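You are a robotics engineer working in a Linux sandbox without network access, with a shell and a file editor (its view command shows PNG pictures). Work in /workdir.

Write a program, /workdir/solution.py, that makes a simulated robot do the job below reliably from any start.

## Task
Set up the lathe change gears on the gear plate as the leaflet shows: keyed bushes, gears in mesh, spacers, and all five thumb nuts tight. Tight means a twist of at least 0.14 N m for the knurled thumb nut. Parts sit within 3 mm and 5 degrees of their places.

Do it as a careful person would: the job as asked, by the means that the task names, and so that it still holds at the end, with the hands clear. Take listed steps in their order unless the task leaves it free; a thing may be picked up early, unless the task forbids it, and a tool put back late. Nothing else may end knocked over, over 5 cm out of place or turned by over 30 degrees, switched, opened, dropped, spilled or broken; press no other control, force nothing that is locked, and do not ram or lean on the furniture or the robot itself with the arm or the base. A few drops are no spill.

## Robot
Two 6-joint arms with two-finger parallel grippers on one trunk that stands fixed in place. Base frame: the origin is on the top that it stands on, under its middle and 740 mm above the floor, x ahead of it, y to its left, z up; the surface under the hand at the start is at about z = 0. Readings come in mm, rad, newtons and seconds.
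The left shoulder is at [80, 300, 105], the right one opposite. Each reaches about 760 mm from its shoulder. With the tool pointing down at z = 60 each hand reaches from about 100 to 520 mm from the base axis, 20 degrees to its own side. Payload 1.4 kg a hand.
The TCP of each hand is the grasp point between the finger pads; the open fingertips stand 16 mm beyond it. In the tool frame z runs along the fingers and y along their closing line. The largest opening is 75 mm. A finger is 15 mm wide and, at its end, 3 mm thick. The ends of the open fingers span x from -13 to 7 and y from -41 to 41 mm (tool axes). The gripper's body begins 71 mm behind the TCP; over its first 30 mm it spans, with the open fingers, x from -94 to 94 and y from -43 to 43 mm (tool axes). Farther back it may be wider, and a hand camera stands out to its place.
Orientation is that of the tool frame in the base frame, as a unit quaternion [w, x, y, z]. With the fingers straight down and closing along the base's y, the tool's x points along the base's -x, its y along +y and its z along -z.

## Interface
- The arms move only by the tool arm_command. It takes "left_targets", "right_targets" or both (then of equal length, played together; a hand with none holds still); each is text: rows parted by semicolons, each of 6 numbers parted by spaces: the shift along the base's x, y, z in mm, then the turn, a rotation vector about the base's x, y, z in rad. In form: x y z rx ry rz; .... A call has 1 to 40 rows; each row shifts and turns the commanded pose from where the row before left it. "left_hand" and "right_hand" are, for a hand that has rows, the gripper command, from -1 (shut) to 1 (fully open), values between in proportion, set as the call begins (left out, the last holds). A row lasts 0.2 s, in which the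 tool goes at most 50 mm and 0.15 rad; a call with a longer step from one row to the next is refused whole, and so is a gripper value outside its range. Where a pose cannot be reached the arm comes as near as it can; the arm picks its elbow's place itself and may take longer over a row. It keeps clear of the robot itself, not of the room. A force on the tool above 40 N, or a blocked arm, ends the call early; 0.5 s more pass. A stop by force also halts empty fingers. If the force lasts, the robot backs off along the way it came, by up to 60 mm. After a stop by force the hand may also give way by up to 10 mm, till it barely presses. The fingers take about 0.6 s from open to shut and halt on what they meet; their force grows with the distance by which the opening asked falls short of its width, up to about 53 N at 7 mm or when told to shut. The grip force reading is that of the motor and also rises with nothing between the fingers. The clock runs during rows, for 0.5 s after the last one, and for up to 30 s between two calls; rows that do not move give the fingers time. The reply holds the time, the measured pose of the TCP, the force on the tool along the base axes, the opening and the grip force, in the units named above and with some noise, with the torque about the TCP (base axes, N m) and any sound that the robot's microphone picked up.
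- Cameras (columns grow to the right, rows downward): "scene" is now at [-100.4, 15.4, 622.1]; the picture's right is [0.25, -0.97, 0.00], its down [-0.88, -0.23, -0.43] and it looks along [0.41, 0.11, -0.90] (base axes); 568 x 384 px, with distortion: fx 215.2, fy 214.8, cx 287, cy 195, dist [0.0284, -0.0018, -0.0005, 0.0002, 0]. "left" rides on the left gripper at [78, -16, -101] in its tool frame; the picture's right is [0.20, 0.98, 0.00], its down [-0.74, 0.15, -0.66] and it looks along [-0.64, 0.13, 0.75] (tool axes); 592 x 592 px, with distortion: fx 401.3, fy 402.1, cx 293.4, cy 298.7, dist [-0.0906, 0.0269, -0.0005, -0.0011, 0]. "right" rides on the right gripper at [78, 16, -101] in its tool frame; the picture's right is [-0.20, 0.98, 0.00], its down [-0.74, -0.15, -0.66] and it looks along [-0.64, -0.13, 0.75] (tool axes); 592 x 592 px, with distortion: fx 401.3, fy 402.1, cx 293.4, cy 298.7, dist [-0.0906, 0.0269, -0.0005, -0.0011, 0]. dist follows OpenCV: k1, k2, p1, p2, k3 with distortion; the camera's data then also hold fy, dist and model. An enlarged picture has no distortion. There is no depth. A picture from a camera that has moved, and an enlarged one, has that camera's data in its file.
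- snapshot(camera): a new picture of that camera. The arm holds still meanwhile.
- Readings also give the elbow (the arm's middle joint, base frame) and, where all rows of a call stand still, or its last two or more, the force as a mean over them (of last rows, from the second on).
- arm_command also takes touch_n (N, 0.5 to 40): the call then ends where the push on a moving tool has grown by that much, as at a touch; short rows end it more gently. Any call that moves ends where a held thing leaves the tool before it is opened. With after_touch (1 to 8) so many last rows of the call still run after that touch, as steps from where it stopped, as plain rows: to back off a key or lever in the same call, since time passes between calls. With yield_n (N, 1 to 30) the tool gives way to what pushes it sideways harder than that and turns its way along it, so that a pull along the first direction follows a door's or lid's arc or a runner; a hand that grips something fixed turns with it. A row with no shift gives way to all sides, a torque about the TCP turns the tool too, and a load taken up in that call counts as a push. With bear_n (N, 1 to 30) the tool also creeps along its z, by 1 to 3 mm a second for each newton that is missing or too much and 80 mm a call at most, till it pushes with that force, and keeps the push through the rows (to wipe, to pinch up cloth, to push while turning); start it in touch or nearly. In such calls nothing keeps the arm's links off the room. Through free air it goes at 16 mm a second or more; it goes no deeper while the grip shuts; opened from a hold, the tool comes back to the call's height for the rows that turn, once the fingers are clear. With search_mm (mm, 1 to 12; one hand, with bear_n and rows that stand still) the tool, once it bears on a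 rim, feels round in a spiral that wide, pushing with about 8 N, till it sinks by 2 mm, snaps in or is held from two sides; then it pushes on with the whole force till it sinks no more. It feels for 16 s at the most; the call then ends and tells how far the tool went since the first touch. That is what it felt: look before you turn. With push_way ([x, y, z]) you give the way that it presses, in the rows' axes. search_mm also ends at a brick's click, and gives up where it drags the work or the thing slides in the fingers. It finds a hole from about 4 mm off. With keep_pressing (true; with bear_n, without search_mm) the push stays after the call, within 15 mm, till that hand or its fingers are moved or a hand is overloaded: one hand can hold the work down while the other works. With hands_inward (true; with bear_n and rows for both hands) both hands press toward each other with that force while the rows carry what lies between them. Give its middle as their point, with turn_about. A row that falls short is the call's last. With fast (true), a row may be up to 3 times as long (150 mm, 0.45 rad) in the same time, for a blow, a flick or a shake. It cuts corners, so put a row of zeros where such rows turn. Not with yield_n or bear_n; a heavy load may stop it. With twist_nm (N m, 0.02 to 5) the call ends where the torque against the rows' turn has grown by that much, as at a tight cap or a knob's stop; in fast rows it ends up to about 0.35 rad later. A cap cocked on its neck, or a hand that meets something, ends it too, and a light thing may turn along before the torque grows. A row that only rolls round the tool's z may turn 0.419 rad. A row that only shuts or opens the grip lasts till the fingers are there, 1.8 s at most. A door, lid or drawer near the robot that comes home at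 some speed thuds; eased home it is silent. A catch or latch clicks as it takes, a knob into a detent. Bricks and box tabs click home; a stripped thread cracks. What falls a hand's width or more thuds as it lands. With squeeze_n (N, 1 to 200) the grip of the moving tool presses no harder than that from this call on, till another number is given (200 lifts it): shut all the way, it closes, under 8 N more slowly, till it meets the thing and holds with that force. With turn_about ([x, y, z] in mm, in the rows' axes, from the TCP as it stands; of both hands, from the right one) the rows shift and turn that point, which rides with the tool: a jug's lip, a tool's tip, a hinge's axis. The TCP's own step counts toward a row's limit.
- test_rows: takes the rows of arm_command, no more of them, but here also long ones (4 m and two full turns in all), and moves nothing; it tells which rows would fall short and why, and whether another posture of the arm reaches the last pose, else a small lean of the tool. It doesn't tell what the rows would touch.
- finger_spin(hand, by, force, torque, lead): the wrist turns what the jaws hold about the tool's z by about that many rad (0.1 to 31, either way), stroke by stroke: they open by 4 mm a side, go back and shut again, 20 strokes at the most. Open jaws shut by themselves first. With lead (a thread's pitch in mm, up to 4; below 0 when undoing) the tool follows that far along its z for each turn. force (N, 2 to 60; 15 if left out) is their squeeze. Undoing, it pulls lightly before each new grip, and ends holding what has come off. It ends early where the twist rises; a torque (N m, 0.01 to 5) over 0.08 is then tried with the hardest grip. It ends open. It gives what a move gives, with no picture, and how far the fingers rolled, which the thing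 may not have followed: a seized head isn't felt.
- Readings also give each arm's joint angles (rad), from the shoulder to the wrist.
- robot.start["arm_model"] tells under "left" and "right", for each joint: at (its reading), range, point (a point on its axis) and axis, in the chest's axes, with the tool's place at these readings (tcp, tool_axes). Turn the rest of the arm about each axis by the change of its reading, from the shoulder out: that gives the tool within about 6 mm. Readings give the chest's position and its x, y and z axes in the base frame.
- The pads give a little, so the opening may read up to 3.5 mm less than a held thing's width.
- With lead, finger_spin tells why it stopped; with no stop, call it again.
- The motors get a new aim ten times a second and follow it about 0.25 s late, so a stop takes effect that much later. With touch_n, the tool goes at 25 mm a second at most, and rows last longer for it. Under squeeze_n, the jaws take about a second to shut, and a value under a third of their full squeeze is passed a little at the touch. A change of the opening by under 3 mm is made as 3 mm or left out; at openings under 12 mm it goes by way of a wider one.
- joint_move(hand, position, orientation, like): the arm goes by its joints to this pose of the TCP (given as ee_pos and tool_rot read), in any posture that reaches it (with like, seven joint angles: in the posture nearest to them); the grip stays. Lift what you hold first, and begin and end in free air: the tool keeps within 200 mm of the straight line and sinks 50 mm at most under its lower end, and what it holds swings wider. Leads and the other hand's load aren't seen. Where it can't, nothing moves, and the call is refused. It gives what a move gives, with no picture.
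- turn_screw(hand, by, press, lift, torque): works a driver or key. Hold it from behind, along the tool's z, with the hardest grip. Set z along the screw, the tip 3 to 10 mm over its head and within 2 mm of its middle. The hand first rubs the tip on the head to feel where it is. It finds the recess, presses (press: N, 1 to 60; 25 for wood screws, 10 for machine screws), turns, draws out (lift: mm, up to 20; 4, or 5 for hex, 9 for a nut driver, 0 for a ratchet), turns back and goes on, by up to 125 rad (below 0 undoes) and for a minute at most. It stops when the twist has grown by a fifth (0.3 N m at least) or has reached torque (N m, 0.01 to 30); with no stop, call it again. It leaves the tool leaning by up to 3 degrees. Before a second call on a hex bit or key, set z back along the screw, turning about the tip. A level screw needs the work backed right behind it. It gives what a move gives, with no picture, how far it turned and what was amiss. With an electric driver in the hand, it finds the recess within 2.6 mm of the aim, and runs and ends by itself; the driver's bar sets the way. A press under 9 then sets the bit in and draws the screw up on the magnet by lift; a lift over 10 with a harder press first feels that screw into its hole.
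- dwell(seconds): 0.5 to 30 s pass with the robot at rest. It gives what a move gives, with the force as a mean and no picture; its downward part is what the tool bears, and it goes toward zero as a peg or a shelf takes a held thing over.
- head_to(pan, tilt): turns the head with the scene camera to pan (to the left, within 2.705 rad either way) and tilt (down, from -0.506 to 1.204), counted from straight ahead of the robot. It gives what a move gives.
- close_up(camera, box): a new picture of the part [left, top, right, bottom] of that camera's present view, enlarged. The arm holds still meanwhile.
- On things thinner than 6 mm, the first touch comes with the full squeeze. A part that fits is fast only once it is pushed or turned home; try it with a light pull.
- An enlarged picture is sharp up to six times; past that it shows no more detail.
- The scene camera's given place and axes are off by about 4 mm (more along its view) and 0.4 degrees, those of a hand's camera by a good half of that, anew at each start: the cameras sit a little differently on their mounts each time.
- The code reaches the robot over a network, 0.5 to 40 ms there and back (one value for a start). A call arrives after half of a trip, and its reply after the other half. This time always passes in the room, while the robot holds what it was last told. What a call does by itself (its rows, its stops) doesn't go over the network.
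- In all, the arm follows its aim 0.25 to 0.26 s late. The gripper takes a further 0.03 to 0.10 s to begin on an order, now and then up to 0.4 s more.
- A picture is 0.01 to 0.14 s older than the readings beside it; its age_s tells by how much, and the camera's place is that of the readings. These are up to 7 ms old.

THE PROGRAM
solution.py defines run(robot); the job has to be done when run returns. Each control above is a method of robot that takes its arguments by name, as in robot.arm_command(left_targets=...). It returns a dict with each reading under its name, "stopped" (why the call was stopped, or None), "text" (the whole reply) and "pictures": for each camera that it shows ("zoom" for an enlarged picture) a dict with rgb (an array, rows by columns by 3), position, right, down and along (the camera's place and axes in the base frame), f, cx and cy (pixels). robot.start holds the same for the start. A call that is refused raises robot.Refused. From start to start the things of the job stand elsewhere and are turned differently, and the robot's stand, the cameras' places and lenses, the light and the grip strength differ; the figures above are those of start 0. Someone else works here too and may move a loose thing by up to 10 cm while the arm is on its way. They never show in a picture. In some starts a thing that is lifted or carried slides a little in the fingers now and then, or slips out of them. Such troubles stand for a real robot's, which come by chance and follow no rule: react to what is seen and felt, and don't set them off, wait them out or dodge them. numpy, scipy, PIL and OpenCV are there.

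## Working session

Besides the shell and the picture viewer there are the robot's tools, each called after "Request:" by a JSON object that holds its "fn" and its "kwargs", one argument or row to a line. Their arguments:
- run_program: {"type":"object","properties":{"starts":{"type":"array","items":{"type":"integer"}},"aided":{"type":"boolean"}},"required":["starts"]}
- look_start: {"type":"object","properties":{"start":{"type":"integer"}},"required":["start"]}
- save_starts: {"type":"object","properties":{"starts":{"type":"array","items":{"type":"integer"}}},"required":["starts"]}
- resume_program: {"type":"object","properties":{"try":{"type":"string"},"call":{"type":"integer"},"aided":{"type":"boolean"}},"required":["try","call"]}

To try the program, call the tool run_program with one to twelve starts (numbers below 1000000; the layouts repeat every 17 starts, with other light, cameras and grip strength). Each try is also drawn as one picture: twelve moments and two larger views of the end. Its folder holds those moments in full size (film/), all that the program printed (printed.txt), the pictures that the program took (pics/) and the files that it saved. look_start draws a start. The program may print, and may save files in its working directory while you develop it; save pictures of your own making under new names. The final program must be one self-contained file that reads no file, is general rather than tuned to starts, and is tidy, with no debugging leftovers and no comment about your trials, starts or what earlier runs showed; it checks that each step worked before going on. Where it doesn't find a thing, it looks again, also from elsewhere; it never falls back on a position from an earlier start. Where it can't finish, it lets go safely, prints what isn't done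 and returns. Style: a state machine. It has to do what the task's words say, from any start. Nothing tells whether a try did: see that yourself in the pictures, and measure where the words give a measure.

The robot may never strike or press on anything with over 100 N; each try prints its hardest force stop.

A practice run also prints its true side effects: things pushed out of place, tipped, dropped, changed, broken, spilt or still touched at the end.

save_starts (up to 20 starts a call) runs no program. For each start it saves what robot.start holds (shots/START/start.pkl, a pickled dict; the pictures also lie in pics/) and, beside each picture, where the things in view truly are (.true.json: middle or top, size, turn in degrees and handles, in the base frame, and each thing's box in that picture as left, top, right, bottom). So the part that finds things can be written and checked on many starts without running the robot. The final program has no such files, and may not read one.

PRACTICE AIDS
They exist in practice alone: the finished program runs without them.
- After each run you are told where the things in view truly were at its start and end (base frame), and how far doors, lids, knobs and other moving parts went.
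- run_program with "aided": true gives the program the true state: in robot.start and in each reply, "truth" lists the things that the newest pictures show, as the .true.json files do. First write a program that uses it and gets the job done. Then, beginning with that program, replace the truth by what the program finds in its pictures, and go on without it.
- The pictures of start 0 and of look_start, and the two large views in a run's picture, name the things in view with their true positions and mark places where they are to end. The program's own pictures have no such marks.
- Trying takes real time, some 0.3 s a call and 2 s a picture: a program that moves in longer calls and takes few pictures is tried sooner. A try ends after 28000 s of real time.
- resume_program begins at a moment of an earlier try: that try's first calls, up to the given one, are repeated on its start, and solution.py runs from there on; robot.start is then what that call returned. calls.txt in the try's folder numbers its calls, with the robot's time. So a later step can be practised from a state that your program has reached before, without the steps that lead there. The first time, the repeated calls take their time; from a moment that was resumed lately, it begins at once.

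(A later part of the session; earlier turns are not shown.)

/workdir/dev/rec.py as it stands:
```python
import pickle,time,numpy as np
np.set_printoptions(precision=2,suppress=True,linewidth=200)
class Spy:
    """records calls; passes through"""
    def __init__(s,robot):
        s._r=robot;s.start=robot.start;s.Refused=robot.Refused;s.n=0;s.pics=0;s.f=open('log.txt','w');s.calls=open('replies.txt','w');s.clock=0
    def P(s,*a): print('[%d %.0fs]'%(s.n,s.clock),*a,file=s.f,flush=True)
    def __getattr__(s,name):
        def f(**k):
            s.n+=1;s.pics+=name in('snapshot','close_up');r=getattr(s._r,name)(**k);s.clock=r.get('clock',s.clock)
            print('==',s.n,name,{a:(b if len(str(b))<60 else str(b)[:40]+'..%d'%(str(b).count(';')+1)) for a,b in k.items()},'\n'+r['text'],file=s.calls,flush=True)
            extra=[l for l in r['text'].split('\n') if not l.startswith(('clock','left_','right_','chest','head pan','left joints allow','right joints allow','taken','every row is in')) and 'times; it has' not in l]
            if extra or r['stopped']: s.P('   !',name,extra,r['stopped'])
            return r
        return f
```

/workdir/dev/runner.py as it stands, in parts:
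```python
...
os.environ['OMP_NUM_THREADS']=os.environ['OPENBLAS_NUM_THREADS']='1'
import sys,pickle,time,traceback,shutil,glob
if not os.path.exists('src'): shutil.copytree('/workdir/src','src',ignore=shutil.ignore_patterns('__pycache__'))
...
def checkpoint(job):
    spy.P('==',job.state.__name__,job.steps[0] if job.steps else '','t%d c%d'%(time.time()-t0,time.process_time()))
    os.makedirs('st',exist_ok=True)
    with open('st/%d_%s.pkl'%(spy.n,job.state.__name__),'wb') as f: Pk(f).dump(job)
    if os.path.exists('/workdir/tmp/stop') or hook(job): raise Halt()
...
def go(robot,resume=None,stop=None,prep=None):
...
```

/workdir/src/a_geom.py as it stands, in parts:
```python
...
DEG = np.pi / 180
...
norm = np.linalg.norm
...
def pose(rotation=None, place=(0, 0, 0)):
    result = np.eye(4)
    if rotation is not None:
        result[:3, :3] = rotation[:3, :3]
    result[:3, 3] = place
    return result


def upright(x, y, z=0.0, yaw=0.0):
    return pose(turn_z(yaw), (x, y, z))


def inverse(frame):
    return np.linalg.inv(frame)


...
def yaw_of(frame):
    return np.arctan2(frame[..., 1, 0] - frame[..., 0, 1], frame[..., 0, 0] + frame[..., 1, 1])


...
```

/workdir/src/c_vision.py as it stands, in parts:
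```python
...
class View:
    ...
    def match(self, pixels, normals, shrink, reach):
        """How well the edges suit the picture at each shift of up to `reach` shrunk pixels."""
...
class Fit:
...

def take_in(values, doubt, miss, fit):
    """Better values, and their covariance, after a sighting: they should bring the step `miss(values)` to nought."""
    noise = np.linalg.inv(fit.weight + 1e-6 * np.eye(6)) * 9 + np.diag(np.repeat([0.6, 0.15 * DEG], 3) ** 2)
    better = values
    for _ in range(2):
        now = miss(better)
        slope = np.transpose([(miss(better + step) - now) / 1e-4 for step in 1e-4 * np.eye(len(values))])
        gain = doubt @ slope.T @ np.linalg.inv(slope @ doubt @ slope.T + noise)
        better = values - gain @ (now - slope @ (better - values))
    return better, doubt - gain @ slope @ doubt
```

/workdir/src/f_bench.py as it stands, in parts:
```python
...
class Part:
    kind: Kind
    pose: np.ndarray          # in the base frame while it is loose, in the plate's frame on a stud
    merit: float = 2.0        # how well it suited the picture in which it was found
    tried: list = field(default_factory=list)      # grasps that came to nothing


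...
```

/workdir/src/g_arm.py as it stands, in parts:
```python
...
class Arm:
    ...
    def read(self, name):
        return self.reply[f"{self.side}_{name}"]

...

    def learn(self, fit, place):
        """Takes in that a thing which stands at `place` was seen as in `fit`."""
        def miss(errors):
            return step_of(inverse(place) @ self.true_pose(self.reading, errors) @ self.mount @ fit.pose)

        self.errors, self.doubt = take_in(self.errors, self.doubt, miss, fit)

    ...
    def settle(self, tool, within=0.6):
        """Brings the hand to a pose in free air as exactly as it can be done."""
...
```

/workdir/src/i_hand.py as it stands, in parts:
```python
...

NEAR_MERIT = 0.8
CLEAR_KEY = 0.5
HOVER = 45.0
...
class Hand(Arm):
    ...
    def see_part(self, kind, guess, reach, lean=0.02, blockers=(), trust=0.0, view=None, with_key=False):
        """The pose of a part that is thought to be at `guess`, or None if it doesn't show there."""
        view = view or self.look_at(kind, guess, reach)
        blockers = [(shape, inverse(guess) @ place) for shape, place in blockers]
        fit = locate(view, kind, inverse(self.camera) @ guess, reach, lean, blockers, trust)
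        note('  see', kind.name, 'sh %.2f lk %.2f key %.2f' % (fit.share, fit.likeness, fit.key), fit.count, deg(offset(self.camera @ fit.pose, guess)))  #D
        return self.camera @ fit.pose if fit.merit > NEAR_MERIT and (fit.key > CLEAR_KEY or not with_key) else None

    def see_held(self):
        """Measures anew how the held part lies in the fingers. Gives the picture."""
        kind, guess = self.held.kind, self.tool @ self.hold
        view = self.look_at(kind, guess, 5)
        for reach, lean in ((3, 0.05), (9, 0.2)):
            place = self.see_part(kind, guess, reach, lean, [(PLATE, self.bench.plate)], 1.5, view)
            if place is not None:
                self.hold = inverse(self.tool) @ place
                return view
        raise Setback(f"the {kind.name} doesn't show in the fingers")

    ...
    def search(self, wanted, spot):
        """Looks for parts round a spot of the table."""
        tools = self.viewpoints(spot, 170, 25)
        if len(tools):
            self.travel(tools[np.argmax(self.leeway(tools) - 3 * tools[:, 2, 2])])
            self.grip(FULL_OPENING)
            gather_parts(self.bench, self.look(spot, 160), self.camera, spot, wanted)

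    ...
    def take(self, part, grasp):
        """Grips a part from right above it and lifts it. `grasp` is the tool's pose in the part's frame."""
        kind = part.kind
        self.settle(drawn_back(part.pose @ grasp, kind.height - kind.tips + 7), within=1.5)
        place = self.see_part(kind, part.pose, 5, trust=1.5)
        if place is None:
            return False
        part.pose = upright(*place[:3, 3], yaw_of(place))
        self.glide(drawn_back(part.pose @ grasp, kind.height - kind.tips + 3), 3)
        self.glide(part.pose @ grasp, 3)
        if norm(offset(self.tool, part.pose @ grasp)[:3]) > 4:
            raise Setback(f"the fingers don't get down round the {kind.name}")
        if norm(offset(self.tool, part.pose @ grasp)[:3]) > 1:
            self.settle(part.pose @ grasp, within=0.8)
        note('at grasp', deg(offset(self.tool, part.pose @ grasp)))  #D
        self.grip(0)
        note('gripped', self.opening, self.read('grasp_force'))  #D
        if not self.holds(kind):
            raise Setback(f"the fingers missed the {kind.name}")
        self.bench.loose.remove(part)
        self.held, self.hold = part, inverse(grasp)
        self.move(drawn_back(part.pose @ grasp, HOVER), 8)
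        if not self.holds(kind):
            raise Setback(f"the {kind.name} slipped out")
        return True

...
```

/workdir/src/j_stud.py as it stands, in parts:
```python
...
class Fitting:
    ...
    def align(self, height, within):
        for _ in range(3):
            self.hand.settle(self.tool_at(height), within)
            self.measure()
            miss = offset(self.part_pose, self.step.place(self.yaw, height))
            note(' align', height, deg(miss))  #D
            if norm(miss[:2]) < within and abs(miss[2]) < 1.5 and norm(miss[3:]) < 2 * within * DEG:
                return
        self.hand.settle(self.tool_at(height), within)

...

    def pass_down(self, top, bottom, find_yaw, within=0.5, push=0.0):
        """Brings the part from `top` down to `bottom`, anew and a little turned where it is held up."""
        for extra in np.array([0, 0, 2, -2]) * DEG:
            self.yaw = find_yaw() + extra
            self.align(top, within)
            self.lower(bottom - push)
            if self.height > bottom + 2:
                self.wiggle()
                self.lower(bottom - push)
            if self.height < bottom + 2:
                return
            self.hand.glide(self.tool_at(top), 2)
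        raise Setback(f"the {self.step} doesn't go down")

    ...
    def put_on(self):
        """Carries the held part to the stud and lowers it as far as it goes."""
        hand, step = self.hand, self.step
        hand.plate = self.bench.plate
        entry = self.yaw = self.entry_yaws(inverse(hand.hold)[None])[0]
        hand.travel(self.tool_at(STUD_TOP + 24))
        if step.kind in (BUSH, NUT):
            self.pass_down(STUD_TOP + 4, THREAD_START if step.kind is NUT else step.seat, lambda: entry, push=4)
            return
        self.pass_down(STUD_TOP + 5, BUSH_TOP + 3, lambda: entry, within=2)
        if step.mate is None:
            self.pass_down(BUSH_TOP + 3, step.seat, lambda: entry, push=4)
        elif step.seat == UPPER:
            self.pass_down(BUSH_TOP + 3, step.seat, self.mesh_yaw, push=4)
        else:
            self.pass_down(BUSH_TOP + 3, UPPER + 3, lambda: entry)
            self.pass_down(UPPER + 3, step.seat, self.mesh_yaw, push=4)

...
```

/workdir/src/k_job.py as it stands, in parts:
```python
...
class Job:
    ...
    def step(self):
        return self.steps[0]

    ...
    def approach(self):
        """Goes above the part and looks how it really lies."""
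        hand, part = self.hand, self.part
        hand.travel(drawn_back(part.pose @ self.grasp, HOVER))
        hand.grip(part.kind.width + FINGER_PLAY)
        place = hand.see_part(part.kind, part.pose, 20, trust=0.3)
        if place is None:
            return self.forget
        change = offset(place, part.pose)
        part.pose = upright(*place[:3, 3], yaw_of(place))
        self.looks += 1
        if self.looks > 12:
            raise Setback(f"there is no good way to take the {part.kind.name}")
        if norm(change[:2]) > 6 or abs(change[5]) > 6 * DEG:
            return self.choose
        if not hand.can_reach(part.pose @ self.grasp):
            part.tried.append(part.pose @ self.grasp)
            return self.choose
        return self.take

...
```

Request:
{"fn": "run_program", "kwargs": {
  "starts": [0,3]
}}

```text
start 0: the program ran to its end; ended at 850 s after 498 calls; force stops 0; side effects: none; picture: runs/017_start0/film.png
truly, at the start (base frame, mm): keyed bush middle [294.0, -270.0, 14.0], turned -38.0 degrees; change gear middle [128.0, 513.0, 6.0], turned 17.0 degrees; gear spacer middle [378.0, -91.0, 6.0], turned 87.0 degrees; keyed bush middle [387.0, -207.0, 14.0], turned -148.0 degrees; change gear middle [441.0, 376.0, 6.0], turned 164.0 degrees; gear spacer middle [294.0, -90.0, 6.0], turned -117.0 degrees; keyed bush middle [444.0, 37.0, 14.0], turned -105.0 degrees; change gear middle [439.0, 157.0, 6.0], turned -119.0 degrees; change gear middle [256.0, 390.0, 6.0], turned -91.0 degrees; keyed bush middle [347.0, -283.0, 14.0], turned 150.0 degrees; change gear middle [321.0, 595.0, 6.0], turned -90.0 degrees; change gear middle [543.0, 391.0, 6.0], turned 28.0 degrees; keyed bush middle [460.0, -267.0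, 14.0], turned 157.0 degrees; change gear middle [443.0, 542.0, 6.0], turned -8.0 degrees; gear spacer middle [412.0, -157.0, 6.0], turned 19.0 degrees; knurled thumb nut middle [139.0, -70.0, 8.0], turned -176.0 degrees
truly, at the end (base frame, mm): keyed bush middle [312.0, 113.0, 36.0], turned 14.0 degrees; change gear middle [295.0, 251.0, 32.0], turned -126.0 degrees; gear spacer middle [378.0, -91.0, 6.0], turned 87.0 degrees; keyed bush middle [293.0, 164.0, 36.0], turned 99.0 degrees; change gear middle [315.0, 208.0, 32.0], turned 61.0 degrees; gear spacer middle [294.0, -90.0, 6.0], turned -117.0 degrees; keyed bush middle [294.0, 251.0, 36.0], turned -128.0 degrees; change gear middle [294.0, 164.0, 32.0], turned 99.0 degrees; change gear middle [256.0, 390.0, 6.0], turned -91.0 degrees; keyed bush middle [314.0, 208.0, 36.0], turned 58.0 degrees; change gear middle [543.0, 391.0, 6.0], turned 28.0 degrees; keyed bush middle [292.0, 70.0, 36.0], turned 151.0 degrees; change gear middle [443.0, 542.0, 6.0], turned -8.0 degrees; gear spacer middle [412.0, -157.0, 6.0], turned 19.0 degrees; knurled thumb nut middle [326.0, -177.0, 8.0], turned -53.0 degrees; knurled thumb nut middle [422.0, 88.0, 8.0], turned 160.0 degrees
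halted at begin_step gear 27 on stud 5

start 3: the program ran to its end; ended at 80 s after 76 calls; force stops 0; side effects: none; picture: runs/017_start3/film.png
truly, at the start (base frame, mm): keyed bush middle [525.0, -108.0, 14.0], turned -72.0 degrees; change gear middle [-95.0, 56.0, 6.0], turned 114.0 degrees; gear spacer middle [715.0, -283.0, 6.0], turned 25.0 degrees; keyed bush middle [540.0, -337.0, 14.0], turned -29.0 degrees; change gear middle [117.0, -162.0, 6.0], turned 47.0 degrees; gear spacer middle [498.0, -419.0, 6.0], turned 132.0 degrees; change gear middle [47.0, 155.0, 6.0], turned 28.0 degrees; change gear middle [392.0, -101.0, 6.0], turned 163.0 degrees; keyed bush middle [334.0, -381.0, 14.0], turned 114.0 degrees; change gear middle [325.0, -39.0, 6.0], turned 75.0 degrees; change gear middle [287.0, 167.0, 6.0], turned -77.0 degrees; keyed bush middle [672.0, -381.0, 14.0], turned -150.0 degrees; change gear middle [160.0, 7.0, 6.0], turned -145.0 degrees; gear spacer middle [500.0, -155.0, 6.0], turned -137.0 degrees; knurled thumb nut middle [462.0, -56.0, 8.0], turned 135.0 degrees; knurled thumb nut middle [181.0, -220.0, 8.0], turned 165.0 degrees
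truly, at the end (base frame, mm): change gear middle [-95.0, 56.0, 6.0], turned 114.0 degrees; gear spacer middle [498.0, -419.0, 6.0], turned 132.0 degrees; keyed bush middle [321.0, -475.0, 14.0], turned 79.0 degrees; keyed bush middle [371.0, -432.0, 14.0], turned 119.0 degrees; knurled thumb nut middle [547.0, -467.0, 8.0], turned 47.0 degrees
Setback: the keyed bush is not where it was
halted at recover keyed bush on stud 1
```

```bash
cd /workdir; tail -1 runs/017_start0/log.txt; grep "PLACED\|wiggled\| key \|choice\|down\|!" runs/017_start0/log.txt | grep -v see | sed 's/  */ /g' | cut -c1-120; ./lg 017_start0 $(grep "read_key gear 25" runs/017_start0/log.txt | sed 's/\[\([0-9]*\).*/\1/') 52
```

```text
[498 850s] == begin_step gear 27 on stud 5 t992 c48
[68 60s] choice left 4.1 True [447.87 34.48 0. ] [-0.52 0.76 0.93 1.45 0. -1.95] tilt 0.00
[71 67s] choice left 4.0 True [441.51 32.43 -0.21] [-0.52 0.76 0.94 1.45 0. -1.85] tilt 0.00
[111 134s] PLACED keyed bush on stud 1 [ 0.21 -0.04 0.42 0.24 0.6 -0.21]
[111 134s] choice right 5.2 False [ 348.29 -286.13 0. ] [-0.01 0.28 1.67 1.19 -0. 0.4 ] tilt 0.00
[126 166s] choice right 4.9 False [ 339.74 -293.27 -0.01] [-0.03 0.25 1.71 1.18 -0. 0.38] tilt 0.00
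[141 192s] down 6 0.12885905599456393
[145 198s] choice left 2.8 True [160. 20. 0.] [-1.12 0.27 1.69 1.19 0. -0.86] tilt 0.00
[180 268s] PLACED keyed bush on stud 2 [ 0.05 -0.22 0.32 -0.05 -0.42 0.81]
[180 268s] choice right 5.4 False [ 387.76 -210.24 0. ] [ 0.34 0.45 1.43 1.26 0. -0.59] tilt 0.00
[184 282s] choice right 5.1 False [ 382.04 -215.05 -1.25] [ 0.33 0.42 1.48 1.24 0. -0.64] tilt 0.00
[201 313s] down 6 0.5759038032676962
[205 320s] choice left 3.5 True [160. 20. 0.] [-1.29 0.31 1.63 1.2 -0. 0.42] tilt 0.00
[254 423s] PLACED keyed bush on stud 3 [ 0.28 -0.02 0.48 -0.19 0.58 -6.2 ]
[254 423s] choice right 5.4 True [ 294.51 -272.79 0. ] [-0.07 0.18 1.84 1.24 0.09 0.67] tilt -0.15
[258 433s] choice right 4.4 True [ 285.04 -278.07 0.85] [ 0.41 -0.12 2.14 1.12 -0.15 -1.57] tilt -0.15
[300 511s] PLACED keyed bush on stud 4 [ 0.16 0.29 0.38 -0.24 0.24 1.52]
[300 511s] choice right 3.8 True [ 461.43 -270.44 0. ] [-0. 0.67 1.09 1.38 -0. 0.79] tilt 0.00
[303 519s] choice right 3.7 True [ 454.12 -276.5 -1.59] [-0.01 0.65 1.13 1.36 -0. 0.7 ] tilt 0.00
[353 609s] PLACED keyed bush on stud 5 [ 0.06 0.23 -0.3 0.28 -0.67 -0.32]
[358 624s] key 1.8159379594607092 1.8159379594607092
[358 624s] choice left 3.6 True [438.72 154.68 0. ] [-0.26 0.54 1.32 1.28 0. -1.71] tilt 0.00
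[398 694s] PLACED gear 24 on stud 3 [-0.53 0.31 0.09 0.14 -0.1 0.13]
[402 697s] key 0.4697552793064849 0.4697552793064849
[402 697s] choice left 3.7 True [442.54 374.67 0. ] [ 0.2 0.68 1.1 1.36 0. -0.09] tilt 0.00
[450 774s] PLACED gear 25 on stud 2 [-0.08 0.5 0.08 -0.07 -0.07 0.24]
[454 780s] key -0.9414206699626323 -0.9414206699626323
[454 780s] choice left 2.6 True [124.84 514.69 0. ] [ 1.35 0.06 1.96 1.12 0. -0.37] tilt 0.00
[498 850s] PLACED gear 22 on stud 1 [-0.19 0.61 -0.17 0.27 -0.19 0.15]
[398 694s] see gear 24 sh 0.97 lk 0.81 key 1.48 350 [0.31 0.53 0.09 -0.1 -0.14 0.13]
[398 694s] PLACED gear 24 on stud 3 [-0.53 0.31 0.09 0.14 -0.1 0.13]
[398 694s] == begin_step gear 25 on stud 2 t790 c40
[398 694s] == read_key gear 25 on stud 2 t790 c40
[401 697s] plate 0.81 383 [0.29 0.57 0.02 -0.06 -0.27 0.07]
[402 697s] see bush sh 0.97 lk 0.83 key 3.01 279 [-0.19 -0.4 -0.29 -0.16 -0.01 0.47]
[402 697s] key 0.4697552793064849 0.4697552793064849
[402 697s] == choose gear 25 on stud 2 t794 c40
[402 697s] choice left 3.7 True [442.54 374.67 0. ] [0.2 0.68 1.1 1.36 0. -0.09] tilt 0.00
[402 697s] == approach gear 25 on stud 2 t794 c40
[405 702s] see gear 25 sh 0.95 lk 0.69 key 1.59 408 [-2.28 0.63 0.24 0.74 -0.12 0.21]
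[406 702s] == take gear 25 on stud 2 t799 c41
[408 706s] see gear 25 sh 0.95 lk 0.70 key 1.79 400 [0.24 -0.53 0.36 0.79 -0.15 -0.02]
[412 716s] at grasp [0.14 -0.02 -0.76 -0.03 0.04 -0.2 ]
[413 717s] gripped 52.7 53.3
[415 719s] see gear 25 sh 0.95 lk 0.59 key 1.23 346 [-0.2 -0.11 0.82 0.65 -0.2 0.06]
[415 719s] == put_on gear 25 on stud 2 t816 c41
[418 726s] see gear 25 sh 0.96 lk 0.60 key 1.64 346 [-0.01 0.03 0.07 -0.03 0.02 -0.01]
[419 726s] plate 0.86 386 [0.51 -0.04 -0.31 0. -0.13 -0.04]
[419 726s] align 65.6 [-0.8 -0.2 -0.56 -0.3 -0.1 0.18]
[420 729s] lower 59.0 [-0.05 1.38 58.78 0.02 -0.1 0.02] [-2.1, 2.4, -2.0]
[421 731s] lower 52.0 [0.33 1.44 52.97 -0.14 -0.26 0.18] [0.6, -1.7, -0.5]
[425 739s] see gear 25 sh 0.97 lk 0.63 key 1.41 339 [0. 0.01 0. 0.01 0.01 -0.01]
[426 739s] plate 0.88 426 [0.26 -0.27 0.02 -0.03 -0.04 -0.09]
[426 739s] align 52.0 [-0.36 -0.07 -0.69 -0.04 -0.09 0.23]
[427 742s] lower 45.3 [0.63 0.56 47.83 0.11 -0.09 0.06] [-0.4, 1.1, -0.7]
[428 744s] lower 40.0 [0.36 -0.22 41.64 0.2 -0.02 0.07] [-0.4, 1.0, 0.2]
[429 744s] see gear 24 sh 0.98 lk 0.37 key 1.59 116 [0.27 0.25 0.08 -0.18 -0.14 -0.05]
[431 747s] see gear 25 sh 0.96 lk 0.62 key 1.67 329 [0. 0.01 0.01 0.01 -0.02 0. ]
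[432 747s] plate 0.86 423 [0.21 0.12 0.06 0.02 -0.11 0.18]
[432 747s] align 40.0 [0.5 -0.35 0.05 0.1 0.27 -0.66]
[436 756s] see gear 25 sh 0.96 lk 0.61 key 1.64 330 [-0.01 0.01 0.01 0. 0.03 -0.01]
[437 756s] plate 0.85 419 [0.12 0.32 0.11 0.05 -0.2 0.26]
[437 756s] align 40.0 [0.57 -0.29 0.06 -0.12 -0.11 0.05]
[439 759s] see gear 25 sh 0.96 lk 0.62 key 1.74 329 [0.01 0.01 0.01 0.04 -0.04 0.01]
[440 759s] plate 0.84 421 [-0.21 -0.11 0.12 -0.02 -0.07 0.07]
[440 759s] align 40.0 [0.44 0.13 -0.4 0.06 -0.27 -0.09]
[441 762s] lower 33.6 [0.08 0.43 34.01 0.06 -0.27 0.07] [-1.4, 0.5, -0.9]
[442 764s] lower 27.6 [-0.04 -0.11 27.4 -0.03 -0.03 0.07] [1.1, -0.4, 0.1]
[443 766s] lower 22.0 [0.9 0.58 25.94 0.3 -0.18 0.15] [3.9, -1.6, 3.1]
[443 766s] == check gear 25 on stud 2 t882 c44
[449 774s] plate 0.89 364 [-0.37 0.2 0.25 0. -0.05 0.07]
[450 774s] see gear 25 sh 0.96 lk 0.76 key 1.44 364 [0.5 0.08 0.08 -0.07 0.07 0.24]
[450 774s] PLACED gear 25 on stud 2 [-0.08 0.5 0.08 -0.07 -0.07 0.24]
[450 774s] == begin_step gear 22 on stud 1 t893 c44
[450 774s] == read_key gear 22 on stud 1 t893 c44
[453 780s] plate 0.84 246 [-1.56 0.95 -0.65 0.17 0.37 0.24]
[454 780s] see bush sh 0.97 lk 0.81 key 2.58 267 [0.26 -0. -0.14 0.38 -0.37 -0.94]
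[454 780s] key -0.9414206699626323 -0.9414206699626323
[454 780s] == choose gear 22 on stud 1 t899 c45
[454 780s] choice left 2.6 True [124.84 514.69 0. ] [1.35 0.06 1.96 1.12 0. -0.37] tilt 0.00
[454 780s] == approach gear 22 on stud 1 t899 c45
```

```bash
cd /workdir; cat > dev/st.py <<'E'
import sys,re,numpy as np,collections
np.set_printoptions(precision=2,suppress=True,linewidth=200)
def vec(l): return np.array(re.findall(r'\[([^\]]*)\]',l)[1].split(),float)
L=[l for r in sys.argv[1:] for l in open(f'/workdir/runs/{r}/log.txt')]
for tag in ('  picture','  settle',' align','at grasp'):
    A=np.array([vec(l) for l in L if tag in l]);print(tag,len(A),'rms',np.sqrt((A**2).mean(0)),'med',np.median(abs(A),0))
T=collections.Counter();R=collections.Counter();prev=None
for l in L:
    m=re.match(r'\[\d+ (\d+)s\] == (\w+).* t(\d+) c',l)
    if m:
        if prev and int(m[1])>=prev[1]: T[prev[0]]+=int(m[1])-prev[1];R[prev[0]]+=int(m[3])-prev[2]
        prev=(m[2],int(m[1]),int(m[3]))
print({k:(T[k],R[k]) for k in T})
S=collections.defaultdict(list);st=''
for l in L:
    m=re.search(r'== (\w+)',l)
    if m: st=m[1]
    m=re.search(r'see (.*) sh (\S+) lk (\S+) key (\S+)',l)
    if m: S[(re.sub(r' \d+','',m[1]),st)].append([float(x) for x in m.groups()[1:]])
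for k in sorted(S): A=np.array(S[k]);print(k,len(A),A.min(0),np.median(A,0))
E
python3 dev/st.py 017_start0; grep "  settle\|align" runs/017_start0/log.txt | sed -n '100,124p' | sed 's/  */ /g'
```

```text
  picture 112 rms [0.72 0.52 0.3  0.13 0.2  0.06] med [0.75 0.34 0.19 0.07 0.15 0.04]
  settle 107 rms [0.66 0.61 1.41 0.2  0.2  0.17] med [0.49 0.42 0.55 0.14 0.1  0.13]
 align 23 rms [0.66 0.53 1.2  0.2  0.24 0.98] med [0.38 0.29 0.49 0.1  0.11 0.23]
at grasp 10 rms [0.35 0.46 0.79 0.11 0.14 0.12] med [0.31 0.39 0.73 0.04 0.06 0.09]
{'find_fixtures': (0, 3), 'clear_view': (19, 16), 'survey': (41, 62), 'begin_step': (0, 0), 'choose': (54, 40), 'approach': (78, 76), 'take': (169, 154), 'put_on': (368, 511), 'check': (64, 71), 'set_aside': (33, 35), 'read_key': (24, 24)}
('gear', 'approach') 3 [0.87 0.57 0.85] [0.95 0.69 1.52]
('gear', 'check') 3 [0.96 0.76 0.  ] [0.97 0.79 1.44]
('gear', 'put_on') 14 [0.94 0.34 1.05] [0.96 0.61 1.64]
('gear', 'take') 6 [0.89 0.5  0.4 ] [0.95 0.64 1.42]
('keyed bush', 'approach') 12 [0.86 0.76 0.26] [0.89 0.81 2.67]
('keyed bush', 'check') 5 [ 0.91  0.77 -0.09] [0.95 0.84 2.85]
('keyed bush', 'put_on') 11 [0.95 0.46 0.23] [0.97 0.48 2.49]
('keyed bush', 'read_key') 3 [0.97 0.81 2.58] [0.97 0.81 2.75]
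('keyed bush', 'take') 14 [0.94 0.48 0.28] [0.96 0.65 2.64]
[407 706s] settle [-0.49 -0.77 0.19 0.29 0.2 0.01]
[411 713s] settle [ 0.24 0.28 2.44 0.21 -0.04 0.03]
[412 716s] settle [ 0.14 -0.02 -0.76 -0.04 0.04 -0.2 ]
[417 726s] settle [-0.13 0.42 -1.03 -0.2 0.28 0.16]
[419 726s] align 65.6 [-0.8 -0.2 -0.56 -0.3 -0.1 0.18]
[422 734s] settle [ 0.77 0.13 -0.53 -0.1 0.14 0.02]
[423 736s] settle [ 0.07 1.03 -0.13 0.06 0.14 0.18]
[424 739s] settle [-0.23 0.43 -0.33 -0.02 0.06 0.18]
[426 739s] align 52.0 [-0.36 -0.07 -0.69 -0.04 -0.09 0.23]
[430 747s] settle [-0.25 -0.37 0.03 0.19 -0.12 -0.4 ]
[432 747s] align 40.0 [ 0.5 -0.35 0.05 0.1 0.27 -0.66]
[433 750s] settle [-0.56 -0.35 0.55 0.28 -0.1 -0.02]
[434 753s] settle [-0.36 -0.55 0.25 0.11 0.06 -0.17]
[435 756s] settle [-0.16 -0.35 0.05 -0.21 0.05 0.16]
[437 756s] align 40.0 [ 0.57 -0.29 0.06 -0.12 -0.11 0.05]
[438 759s] settle [-0.06 -0.24 -0.32 -0.2 0.04 -0.27]
[440 759s] align 40.0 [ 0.44 0.13 -0.4 0.06 -0.27 -0.09]
[459 788s] settle [ 1.04 -0.35 -0.19 -0.17 0.39 0.15]
[463 794s] settle [ 0.75 -0.55 0.37 -0.15 0.06 -0.03]
[464 797s] settle [0.35 0.65 0.67 0.27 0.02 0.05]
[469 808s] settle [-1.12 0.18 -1.01 -0.23 0.23 0.24]
[471 808s] align 65.6 [-0.14 -1.14 -1.24 -0.21 -0.54 0.3 ]
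[474 816s] settle [-0.49 0.11 -1. -0.08 0.14 0.05]
[475 819s] settle [ 0.41 -0.19 -0.1 0.13 0.04 0.05]
[477 819s] align 52.0 [0.22 0.34 0.17 0.04 0.04 0.11]
```

```bash
cd /workdir; python3 - <<'E'
import re
s=open('src/c_vision.py').read()
s=s.replace("def take_in(values, doubt, miss, fit):","def take_in(values, doubt, miss, fit, vague=(0.6,) * 3 + (0.15 * DEG,) * 3):").replace("np.diag(np.repeat([0.6, 0.15 * DEG], 3) ** 2)","np.diag(np.square(vague))")
open('src/c_vision.py','w').write(s)
s=open('src/g_arm.py').read()
s=s.replace("def learn(self, fit, place):","def learn(self, fit, place, *vague):").replace("take_in(self.errors, self.doubt, miss, fit)","take_in(self.errors, self.doubt, miss, fit, *vague)")
s=re.sub(r".*given_mount.*#D\n","",s)
open('src/g_arm.py','w').write(s)
s=open('src/f_bench.py').read()
s=s.replace("    merit: float = 2.0        # how well it suited the picture in which it was found\n","    merit: float = np.inf     # how well it suited the picture, so long as it was seen only from afar\n")
open('src/f_bench.py','w').write(s)
s=open('src/i_hand.py').read()
s=s.replace('''    def see_held(self):''','''    def see_loose(self, part):
        """The pose of a loose part, or None if it isn't there. The first look at it adds to the calibration."""
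        place = self.see_part(part.kind, part.pose, 20, trust=0.3)
        if place is None or np.isinf(part.merit):
            return place
        seen = Fit(inverse(self.camera) @ place, 1e6 * np.eye(6), 1, 0)
        self.learn(seen, upright(*part.pose[:3, 3], yaw_of(place)), (3, 3, 1, DEG, DEG, 1))
        part.merit = np.inf
        return self.camera @ seen.pose

    def see_held(self):''')
s=s.replace("NEAR_MERIT = 0.8","NEAR_MERIT = 1.0").replace("CLEAR_KEY = 0.5","CLEAR_KEY = 0.7")
s=s.replace("[:3]) > 1:\n            self.settle(part.pose @ grasp, within=0.8)","[:3]) > 1.3:\n            self.settle(part.pose @ grasp, within=0.8)")
open('src/i_hand.py','w').write(s)
s=open('src/k_job.py').read()
s=s.replace("hand.see_part(part.kind, part.pose, 20, trust=0.3)","hand.see_loose(part)")
open('src/k_job.py','w').write(s)
s=open('src/j_stud.py').read()
s=s.replace("within=0.5, push","within=0.8, push").replace("abs(miss[2]) < 1.5 and norm(miss[3:]) < 2 * within * DEG","abs(miss[2]) < 2 * within and norm(miss[3:]) < 1.2 * within * DEG")
s=s.replace("else step.seat, lambda: entry, push=4)\n            return","else step.seat, lambda: entry, 1.1, 4)\n            return")
open('src/j_stud.py','w').write(s)
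s=open('dev/runner.py').read()
s=s.replace("'t%d c%d'%(time.time()-t0,time.process_time())","'t%d c%d m%d'%(time.time()-t0,time.process_time(),resource.getrusage(0).ru_maxrss/1000)").replace("shutil,glob","shutil,glob,resource")
open('dev/runner.py','w').write(s)
s=open('dev/st.py').read().replace("'  picture',","")
open('dev/st.py','w').write(s)
E
cat > solution.py <<'E'
import sys; sys.path[:0]=['/workdir/dev']
import runner
def run(robot):
    runner.go(robot,stop=lambda j:j.setbacks>=3 or len(j.steps)<4)
E
free -m
```

```text
               total        used        free      shared  buff/cache   available
Mem:            3984         332        3616          13         258        3652
Swap:              0           0           0
```

Request:
{"fn": "run_program", "kwargs": {
  "starts": [18,20,24,26,33]
}}

```text
start 18: the program ran to its end; ended at 1708 s after 994 calls; force stops 0; side effects: none; picture: runs/018_start18/film.png
truly, at the start (base frame, mm): keyed bush middle [460.0, -230.0, 14.0], turned 71.0 degrees; gear spacer middle [177.0, -182.0, 6.0], turned -1.0 degrees; keyed bush middle [219.0, -288.0, 14.0], turned 123.0 degrees; change gear middle [106.0, 546.0, 6.0], turned -138.0 degrees; gear spacer middle [455.0, 156.0, 6.0], turned 166.0 degrees; keyed bush middle [312.0, -231.0, 14.0], turned -49.0 degrees; change gear middle [162.0, 233.0, 6.0], turned -99.0 degrees; keyed bush middle [388.0, 13.0, 14.0], turned -176.0 degrees; change gear middle [489.0, 504.0, 6.0], turned -80.0 degrees; change gear middle [479.0, 377.0, 6.0], turned 51.0 degrees; keyed bush middle [288.0, -356.0, 14.0], turned 111.0 degrees; change gear middle [225.0, 673.0, 6.0], turned -116.0 degrees; gear spacer middle [406.0, -366.0, 6.0],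 turned 107.0 degrees; knurled thumb nut middle [146.0, 88.0, 8.0], turned -167.0 degrees; knurled thumb nut middle [268.0, -85.0, 8.0], turned 69.0 degrees; knurled thumb nut middle [175.0, -68.0, 8.0], turned -17.0 degrees
truly, at the end (base frame, mm): keyed bush middle [292.0, 70.0, 36.0], turned 120.0 degrees; change gear middle [294.0, 251.0, 32.0], turned -133.0 degrees; gear spacer middle [314.0, 208.0, 43.0], turned 94.0 degrees; keyed bush middle [314.0, 208.0, 36.0], turned 94.0 degrees; change gear middle [314.0, 208.0, 32.0], turned 96.0 degrees; gear spacer middle [294.0, 250.0, 43.0], turned -131.0 degrees; change gear middle [293.0, 163.0, 32.0], turned -87.0 degrees; change gear middle [293.0, 164.0, 43.0], turned -87.0 degrees; change gear middle [312.0, 112.0, 43.0], turned 94.0 degrees; keyed bush middle [293.0, 164.0, 36.0], turned -88.0 degrees; change gear middle [292.0, 70.0, 32.0], turned 120.0 degrees; gear spacer middle [292.0, 71.0, 43.0], turned 121.0 degrees; knurled thumb nut middle [294.0, 250.0, 57.0], turned 24.0 degrees; knurled thumb nut middle [268.0, -85.0, 8.0], turned 69.0 degrees; knurled thumb nut middle [314.0, 208.0, 57.0], turned -120.0 degrees; gear train leaflet middle [604.0, 29.0, 133.0], turned -87.0 degrees
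halted at begin_step thumb nut on stud 3

start 20: the program ran to its end; ended at 509 s after 321 calls; force stops 0; side effects: none; picture: runs/018_start20/film.png
truly, at the start (base frame, mm): keyed bush middle [525.0, -108.0, 14.0], turned -72.0 degrees; change gear middle [-95.0, 56.0, 6.0], turned 114.0 degrees; gear spacer middle [715.0, -283.0, 6.0], turned 25.0 degrees; keyed bush middle [540.0, -337.0, 14.0], turned -29.0 degrees; change gear middle [117.0, -162.0, 6.0], turned 47.0 degrees; gear spacer middle [498.0, -419.0, 6.0], turned 132.0 degrees; change gear middle [47.0, 155.0, 6.0], turned 28.0 degrees; change gear middle [392.0, -101.0, 6.0], turned 163.0 degrees; keyed bush middle [334.0, -381.0, 14.0], turned 114.0 degrees; change gear middle [325.0, -39.0, 6.0], turned 75.0 degrees; change gear middle [287.0, 167.0, 6.0], turned -77.0 degrees; keyed bush middle [672.0, -381.0, 14.0], turned -150.0 degrees; change gear middle [160.0, 7.0, 6.0], turned -145.0 degrees; gear spacer middle [500.0, -155.0, 6.0], turned -137.0 degrees; knurled thumb nut middle [462.0, -56.0, 8.0], turned 135.0 degrees; knurled thumb nut middle [181.0, -220.0, 8.0], turned 165.0 degrees
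truly, at the end (base frame, mm): keyed bush middle [304.0, -172.0, 36.0], turned 101.0 degrees; change gear middle [-95.0, 56.0, 6.0], turned 114.0 degrees; keyed bush middle [353.0, -195.0, 36.0], turned -111.0 degrees; change gear middle [117.0, -162.0, 6.0], turned 47.0 degrees; keyed bush middle [287.0, -126.0, 36.0], turned 128.0 degrees; knurled thumb nut middle [181.0, -220.0, 8.0], turned 165.0 degrees
Setback: the fingers don't get down round the keyed bush
Setback: the left arm finds no free way
Setback: the left arm finds no free way
Setback: the left arm finds no free way
halted at recover gear 24 on stud 3

start 24: the program ran to its end; ended at 474 s after 278 calls; force stops 0; side effects: none; picture: runs/018_start24/film.png
truly, at the start (base frame, mm): keyed bush middle [607.0, -427.0, 14.0], turned 177.0 degrees; change gear middle [-26.0, 358.0, 6.0], turned -97.0 degrees; gear spacer middle [265.0, -253.0, 6.0], turned -98.0 degrees; change gear middle [131.0, 116.0, 6.0], turned 37.0 degrees; gear spacer middle [700.0, -244.0, 6.0], turned -69.0 degrees; keyed bush middle [361.0, -59.0, 14.0], turned -126.0 degrees; change gear middle [201.0, 319.0, 6.0], turned 117.0 degrees; change gear middle [109.0, -151.0, 6.0], turned 98.0 degrees; change gear middle [-114.0, 186.0, 6.0], turned 165.0 degrees; change gear middle [212.0, 60.0, 6.0], turned -175.0 degrees; keyed bush middle [307.0, -303.0, 14.0], turned 76.0 degrees; change gear middle [331.0, 207.0, 6.0], turned -124.0 degrees; gear spacer middle [491.0, -476.0, 6.0], turned -48.0 degrees; knurled thumb nut middle [342.0, -338.0, 8.0], turned 33.0 degrees; knurled thumb nut middle [199.0, -239.0, 8.0], turned -100.0 degrees; knurled thumb nut middle [493.0, -283.0, 8.0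], turned 36.0 degrees
truly, at the end (base frame, mm): keyed bush middle [298.0, -168.0, 36.0], turned 108.0 degrees; change gear middle [-26.0, 358.0, 6.0], turned -97.0 degrees; gear spacer middle [265.0, -253.0, 6.0], turned -98.0 degrees; keyed bush middle [282.0, -124.0, 36.0], turned 99.0 degrees; change gear middle [131.0, 116.0, 6.0], turned 37.0 degrees; gear spacer middle [700.0, -244.0, 6.0], turned -69.0 degrees; keyed bush middle [233.0, -101.0, 36.0], turned 139.0 degrees; change gear middle [201.0, 319.0, 6.0], turned 117.0 degrees; change gear middle [109.0, -151.0, 6.0], turned 98.0 degrees; keyed bush middle [217.0, -55.0, 36.0], turned -25.0 degrees; change gear middle [-114.0, 186.0, 6.0], turned 165.0 degrees; change gear middle [212.0, 60.0, 6.0], turned -175.0 degrees; keyed bush middle [172.0, -39.0, 36.0], turned -42.0 degrees; change gear middle [331.0, 207.0, 6.0], turned -124.0 degrees; gear spacer middle [491.0, -476.0, 6.0], turned -48.0 degrees; knurled thumb nut middle [342.0, -338.0, 8.0], turned 33.0 degrees
Setback: the fingers don't get down round the keyed bush
Setback: the fingers don't get down round the keyed bush
Setback: the left arm finds no free way
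Setback: the left arm finds no free way
Setback: the left arm finds no free way
halted at recover gear 24 on stud 3

start 26: the program ran to its end; ended at 279 s after 168 calls; force stops 0; side effects: none; picture: runs/018_start26/film.png
truly, at the start (base frame, mm): keyed bush middle [187.0, -43.0, 14.0], turned -92.0 degrees; change gear middle [357.0, 468.0, 6.0], turned -109.0 degrees; gear spacer middle [373.0, 72.0, 6.0], turned 146.0 degrees; keyed bush middle [-105.0, 31.0, 14.0], turned -66.0 degrees; change gear middle [634.0, 200.0, 6.0], turned -172.0 degrees; gear spacer middle [307.0, 318.0, 6.0], turned 128.0 degrees; keyed bush middle [152.0, 4.0, 14.0], turned -57.0 degrees; change gear middle [466.0, 126.0, 6.0], turned 43.0 degrees; change gear middle [509.0, 254.0, 6.0], turned 146.0 degrees; keyed bush middle [267.0, -137.0, 14.0], turned -173.0 degrees; change gear middle [614.0, 608.0, 6.0], turned -53.0 degrees; change gear middle [702.0, 384.0, 6.0], turned -29.0 degrees; keyed bush middle [56.0, -161.0, 14.0], turned 43.0 degrees; change gear middle [393.0, 385.0, 6.0], turned 156.0 degrees; gear spacer middle [69.0, 125.0, 6.0], turned 113.0 degrees; knurled thumb nut middle [436.0, 64.0, 8.0], turned 171.0 degrees
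truly, at the end (base frame, mm): keyed bush middle [369.0, 208.0, 36.0], turned 113.0 degrees; change gear middle [357.0, 468.0, 6.0], turned -109.0 degrees; gear spacer middle [373.0, 72.0, 6.0], turned 146.0 degrees; keyed bush middle [-105.0, 31.0, 14.0], turned -66.0 degrees; change gear middle [634.0, 200.0, 6.0], turned -172.0 degrees; gear spacer middle [307.0, 318.0, 6.0], turned 128.0 degrees; keyed bush middle [385.0, 252.0, 36.0], turned -107.0 degrees; change gear middle [466.0, 126.0, 6.0], turned 43.0 degrees; change gear middle [509.0, 254.0, 6.0], turned 146.0 degrees; keyed bush middle [323.0, 191.0, 36.0], turned 27.0 degrees; change gear middle [614.0, 608.0, 6.0], turned -53.0 degrees; change gear middle [702.0, 384.0, 6.0], turned -29.0 degrees; keyed bush middle [56.0, -161.0, 14.0], turned 43.0 degrees; change gear middle [393.0, 385.0, 6.0], turned 156.0 degrees; gear spacer middle [69.0, 125.0, 6.0], turned 113.0 degrees; knurled thumb nut middle [436.0, 64.0, 8.0], turned 171.0 degrees
Setback: the right arm finds no free way
Setback: the right arm finds no free way
Setback: the right arm finds no free way
halted at recover keyed bush on stud 4

start 33: the program ran to its end; ended at 307 s after 202 calls; force stops 0; side effects: none; picture: runs/018_start33/film.png
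truly, at the start (base frame, mm): keyed bush middle [434.0, 136.0, 14.0], turned -144.0 degrees; change gear middle [543.0, 338.0, 6.0], turned -5.0 degrees; gear spacer middle [160.0, -119.0, 6.0], turned 5.0 degrees; keyed bush middle [180.0, -5.0, 14.0], turned -170.0 degrees; change gear middle [489.0, 400.0, 6.0], turned 44.0 degrees; gear spacer middle [-12.0, -105.0, 6.0], turned 12.0 degrees; keyed bush middle [305.0, 301.0, 14.0], turned 97.0 degrees; change gear middle [499.0, 187.0, 6.0], turned 33.0 degrees; change gear middle [704.0, 443.0, 6.0], turned -153.0 degrees; keyed bush middle [169.0, 173.0, 14.0], turned 52.0 degrees; change gear middle [536.0, 467.0, 6.0], turned -97.0 degrees; change gear middle [348.0, 446.0, 6.0], turned -122.0 degrees; keyed bush middle [143.0, 244.0, 14.0], turned -34.0 degrees; gear spacer middle [316.0, 3.0, 6.0], turned 139.0 degrees; knurled thumb nut middle [131.0, 49.0, 8.0], turned 49.0 degrees; knurled thumb nut middle [79.0, -27.0, 8.0], turned -115.0 degrees
truly, at the end (base frame, mm): keyed bush middle [323.0, 191.0, 36.0], turned 22.0 degrees; change gear middle [543.0, 338.0, 6.0], turned -5.0 degrees; keyed bush middle [385.0, 252.0, 36.0], turned -86.0 degrees; change gear middle [489.0, 400.0, 6.0], turned 44.0 degrees; keyed bush middle [300.0, 142.0, 36.0], turned -127.0 degrees; change gear middle [499.0, 187.0, 6.0], turned 33.0 degrees; change gear middle [704.0, 443.0, 6.0], turned -153.0 degrees; keyed bush middle [369.0, 208.0, 36.0], turned -97.0 degrees; change gear middle [536.0, 467.0, 6.0], turned -97.0 degrees; change gear middle [348.0, 446.0, 6.0], turned -122.0 degrees; keyed bush middle [143.0, 244.0, 14.0], turned -34.0 degrees; change gear middle [376.0, 558.0, 6.0], turned -69.0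 degrees; gear spacer middle [316.0, 3.0, 6.0], turned 139.0 degrees; knurled thumb nut middle [387.0, 43.0, 8.0], turned 178.0 degrees
Setback: the right arm finds no free way
Setback: the right arm finds no free way
Setback: the right arm finds no free way
halted at recover keyed bush on stud 5
```

```bash
cd /workdir && ls && wc -l src/*.py && cat solution.py && cat dev/runner.py && cat lg
```

```text
dev
lg
mont.py
pics
runs
shots
solution.py
src
start0
tmp
  146 src/a_geom.py
   99 src/b_shape.py
  227 src/c_vision.py
  154 src/d_parts.py
  150 src/e_find.py
   80 src/f_bench.py
  331 src/g_arm.py
   97 src/h_head.py
  194 src/i_hand.py
  226 src/j_stud.py
  264 src/k_job.py
 1968 total
import sys; sys.path[:0]=['/workdir/dev']
import runner
def run(robot):
    runner.go(robot,stop=lambda j:j.setbacks>=3 or len(j.steps)<4)
import os
os.environ['OMP_NUM_THREADS']=os.environ['OPENBLAS_NUM_THREADS']='1'
import sys,pickle,time,traceback,shutil,glob,resource
if not os.path.exists('src'): shutil.copytree('/workdir/src','src',ignore=shutil.ignore_patterns('__pycache__'))
sys.path[:0]=[os.path.abspath('src')]
sys.dont_write_bytecode=True
import a_geom
from rec import Spy
spy=None
def note(*a): spy.P(*a)
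def checkpoint(job):
    spy.P('==',job.state.__name__,job.steps[0] if job.steps else '','t%d c%d m%d'%(time.time()-t0,time.process_time(),resource.getrusage(0).ru_maxrss/1000))
    os.makedirs('st',exist_ok=True)
    with open('st/%d_%s.pkl'%(spy.n,job.state.__name__),'wb') as f: Pk(f).dump(job)
    if os.path.exists('/workdir/tmp/stop') or hook(job): raise Halt()
class Halt(Exception): pass
hook=lambda job:False
a_geom.note=note;a_geom.checkpoint=checkpoint
from k_job import *
cv2.setNumThreads(1)
View.__getstate__=lambda s:{k:v for k,v in s.__dict__.items() if k not in('rgb','tone','maps','clear')}
def _set(s,d): s.__dict__.update(d);s.clear=np.ones(s.size[::-1],np.uint8)
View.__setstate__=_set
import i_hand,zlib
_loc=i_hand.locate
def _locate(view,kind,guess,*a,**k):
    fit=_loc(view,kind,guess,*a,**k)
    if isinstance(spy,Spy):
        with open('locates.pkl','ab') as f: Pk(f).dump((spy.n,spy.pics,zlib.compress(view.clear.tobytes()),kind,guess,a,k,fit))
    return fit
i_hand.locate=_locate
SHAPES=[PLATE]+[k.shape for k in KINDS]
class Pk(pickle.Pickler):
    def persistent_id(s,o):
        if isinstance(o,Spy): return 'robot'
        if isinstance(o,Kind): return o.name
        if isinstance(o,Shape): return SHAPES.index(o)
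def load(path,robot):
    class Un(pickle.Unpickler):
        def persistent_load(s,i): return robot if i=='robot' else SHAPES[i] if isinstance(i,int) else next(k for k in KINDS if k.name==i)
    return Un(open(path,'rb') if isinstance(path,str) else path).load()
def go(robot,resume=None,stop=None,prep=None):
    global spy,t0,hook
    spy=Spy(robot);t0=time.time()
    if stop: hook=stop
    if resume:
        job=load(resume,spy);spy.n=int(os.path.basename(resume).split('_')[0])
    else: job=Job(spy)
    if prep: prep(job)
    try: job.run()
    except Halt: print('halted at',job.state.__name__,job.steps[:1] and job.steps[0])
    except Exception: spy.P(traceback.format_exc());print('CRASH')
#!/bin/bash
# lg run [from] [count]
grep -v "found\|  picture\|  settle" /workdir/runs/$1/log.txt | sed 's/  */ /g; s/\[ /[/g; s/keyed //; s/thumb //' | awk -v a=${2:-0} '{n=substr($1,2)+0; if(n>=a||substr($1,1,1)!="[")print}' | cut -c1-160 | head -${3:-60}
```

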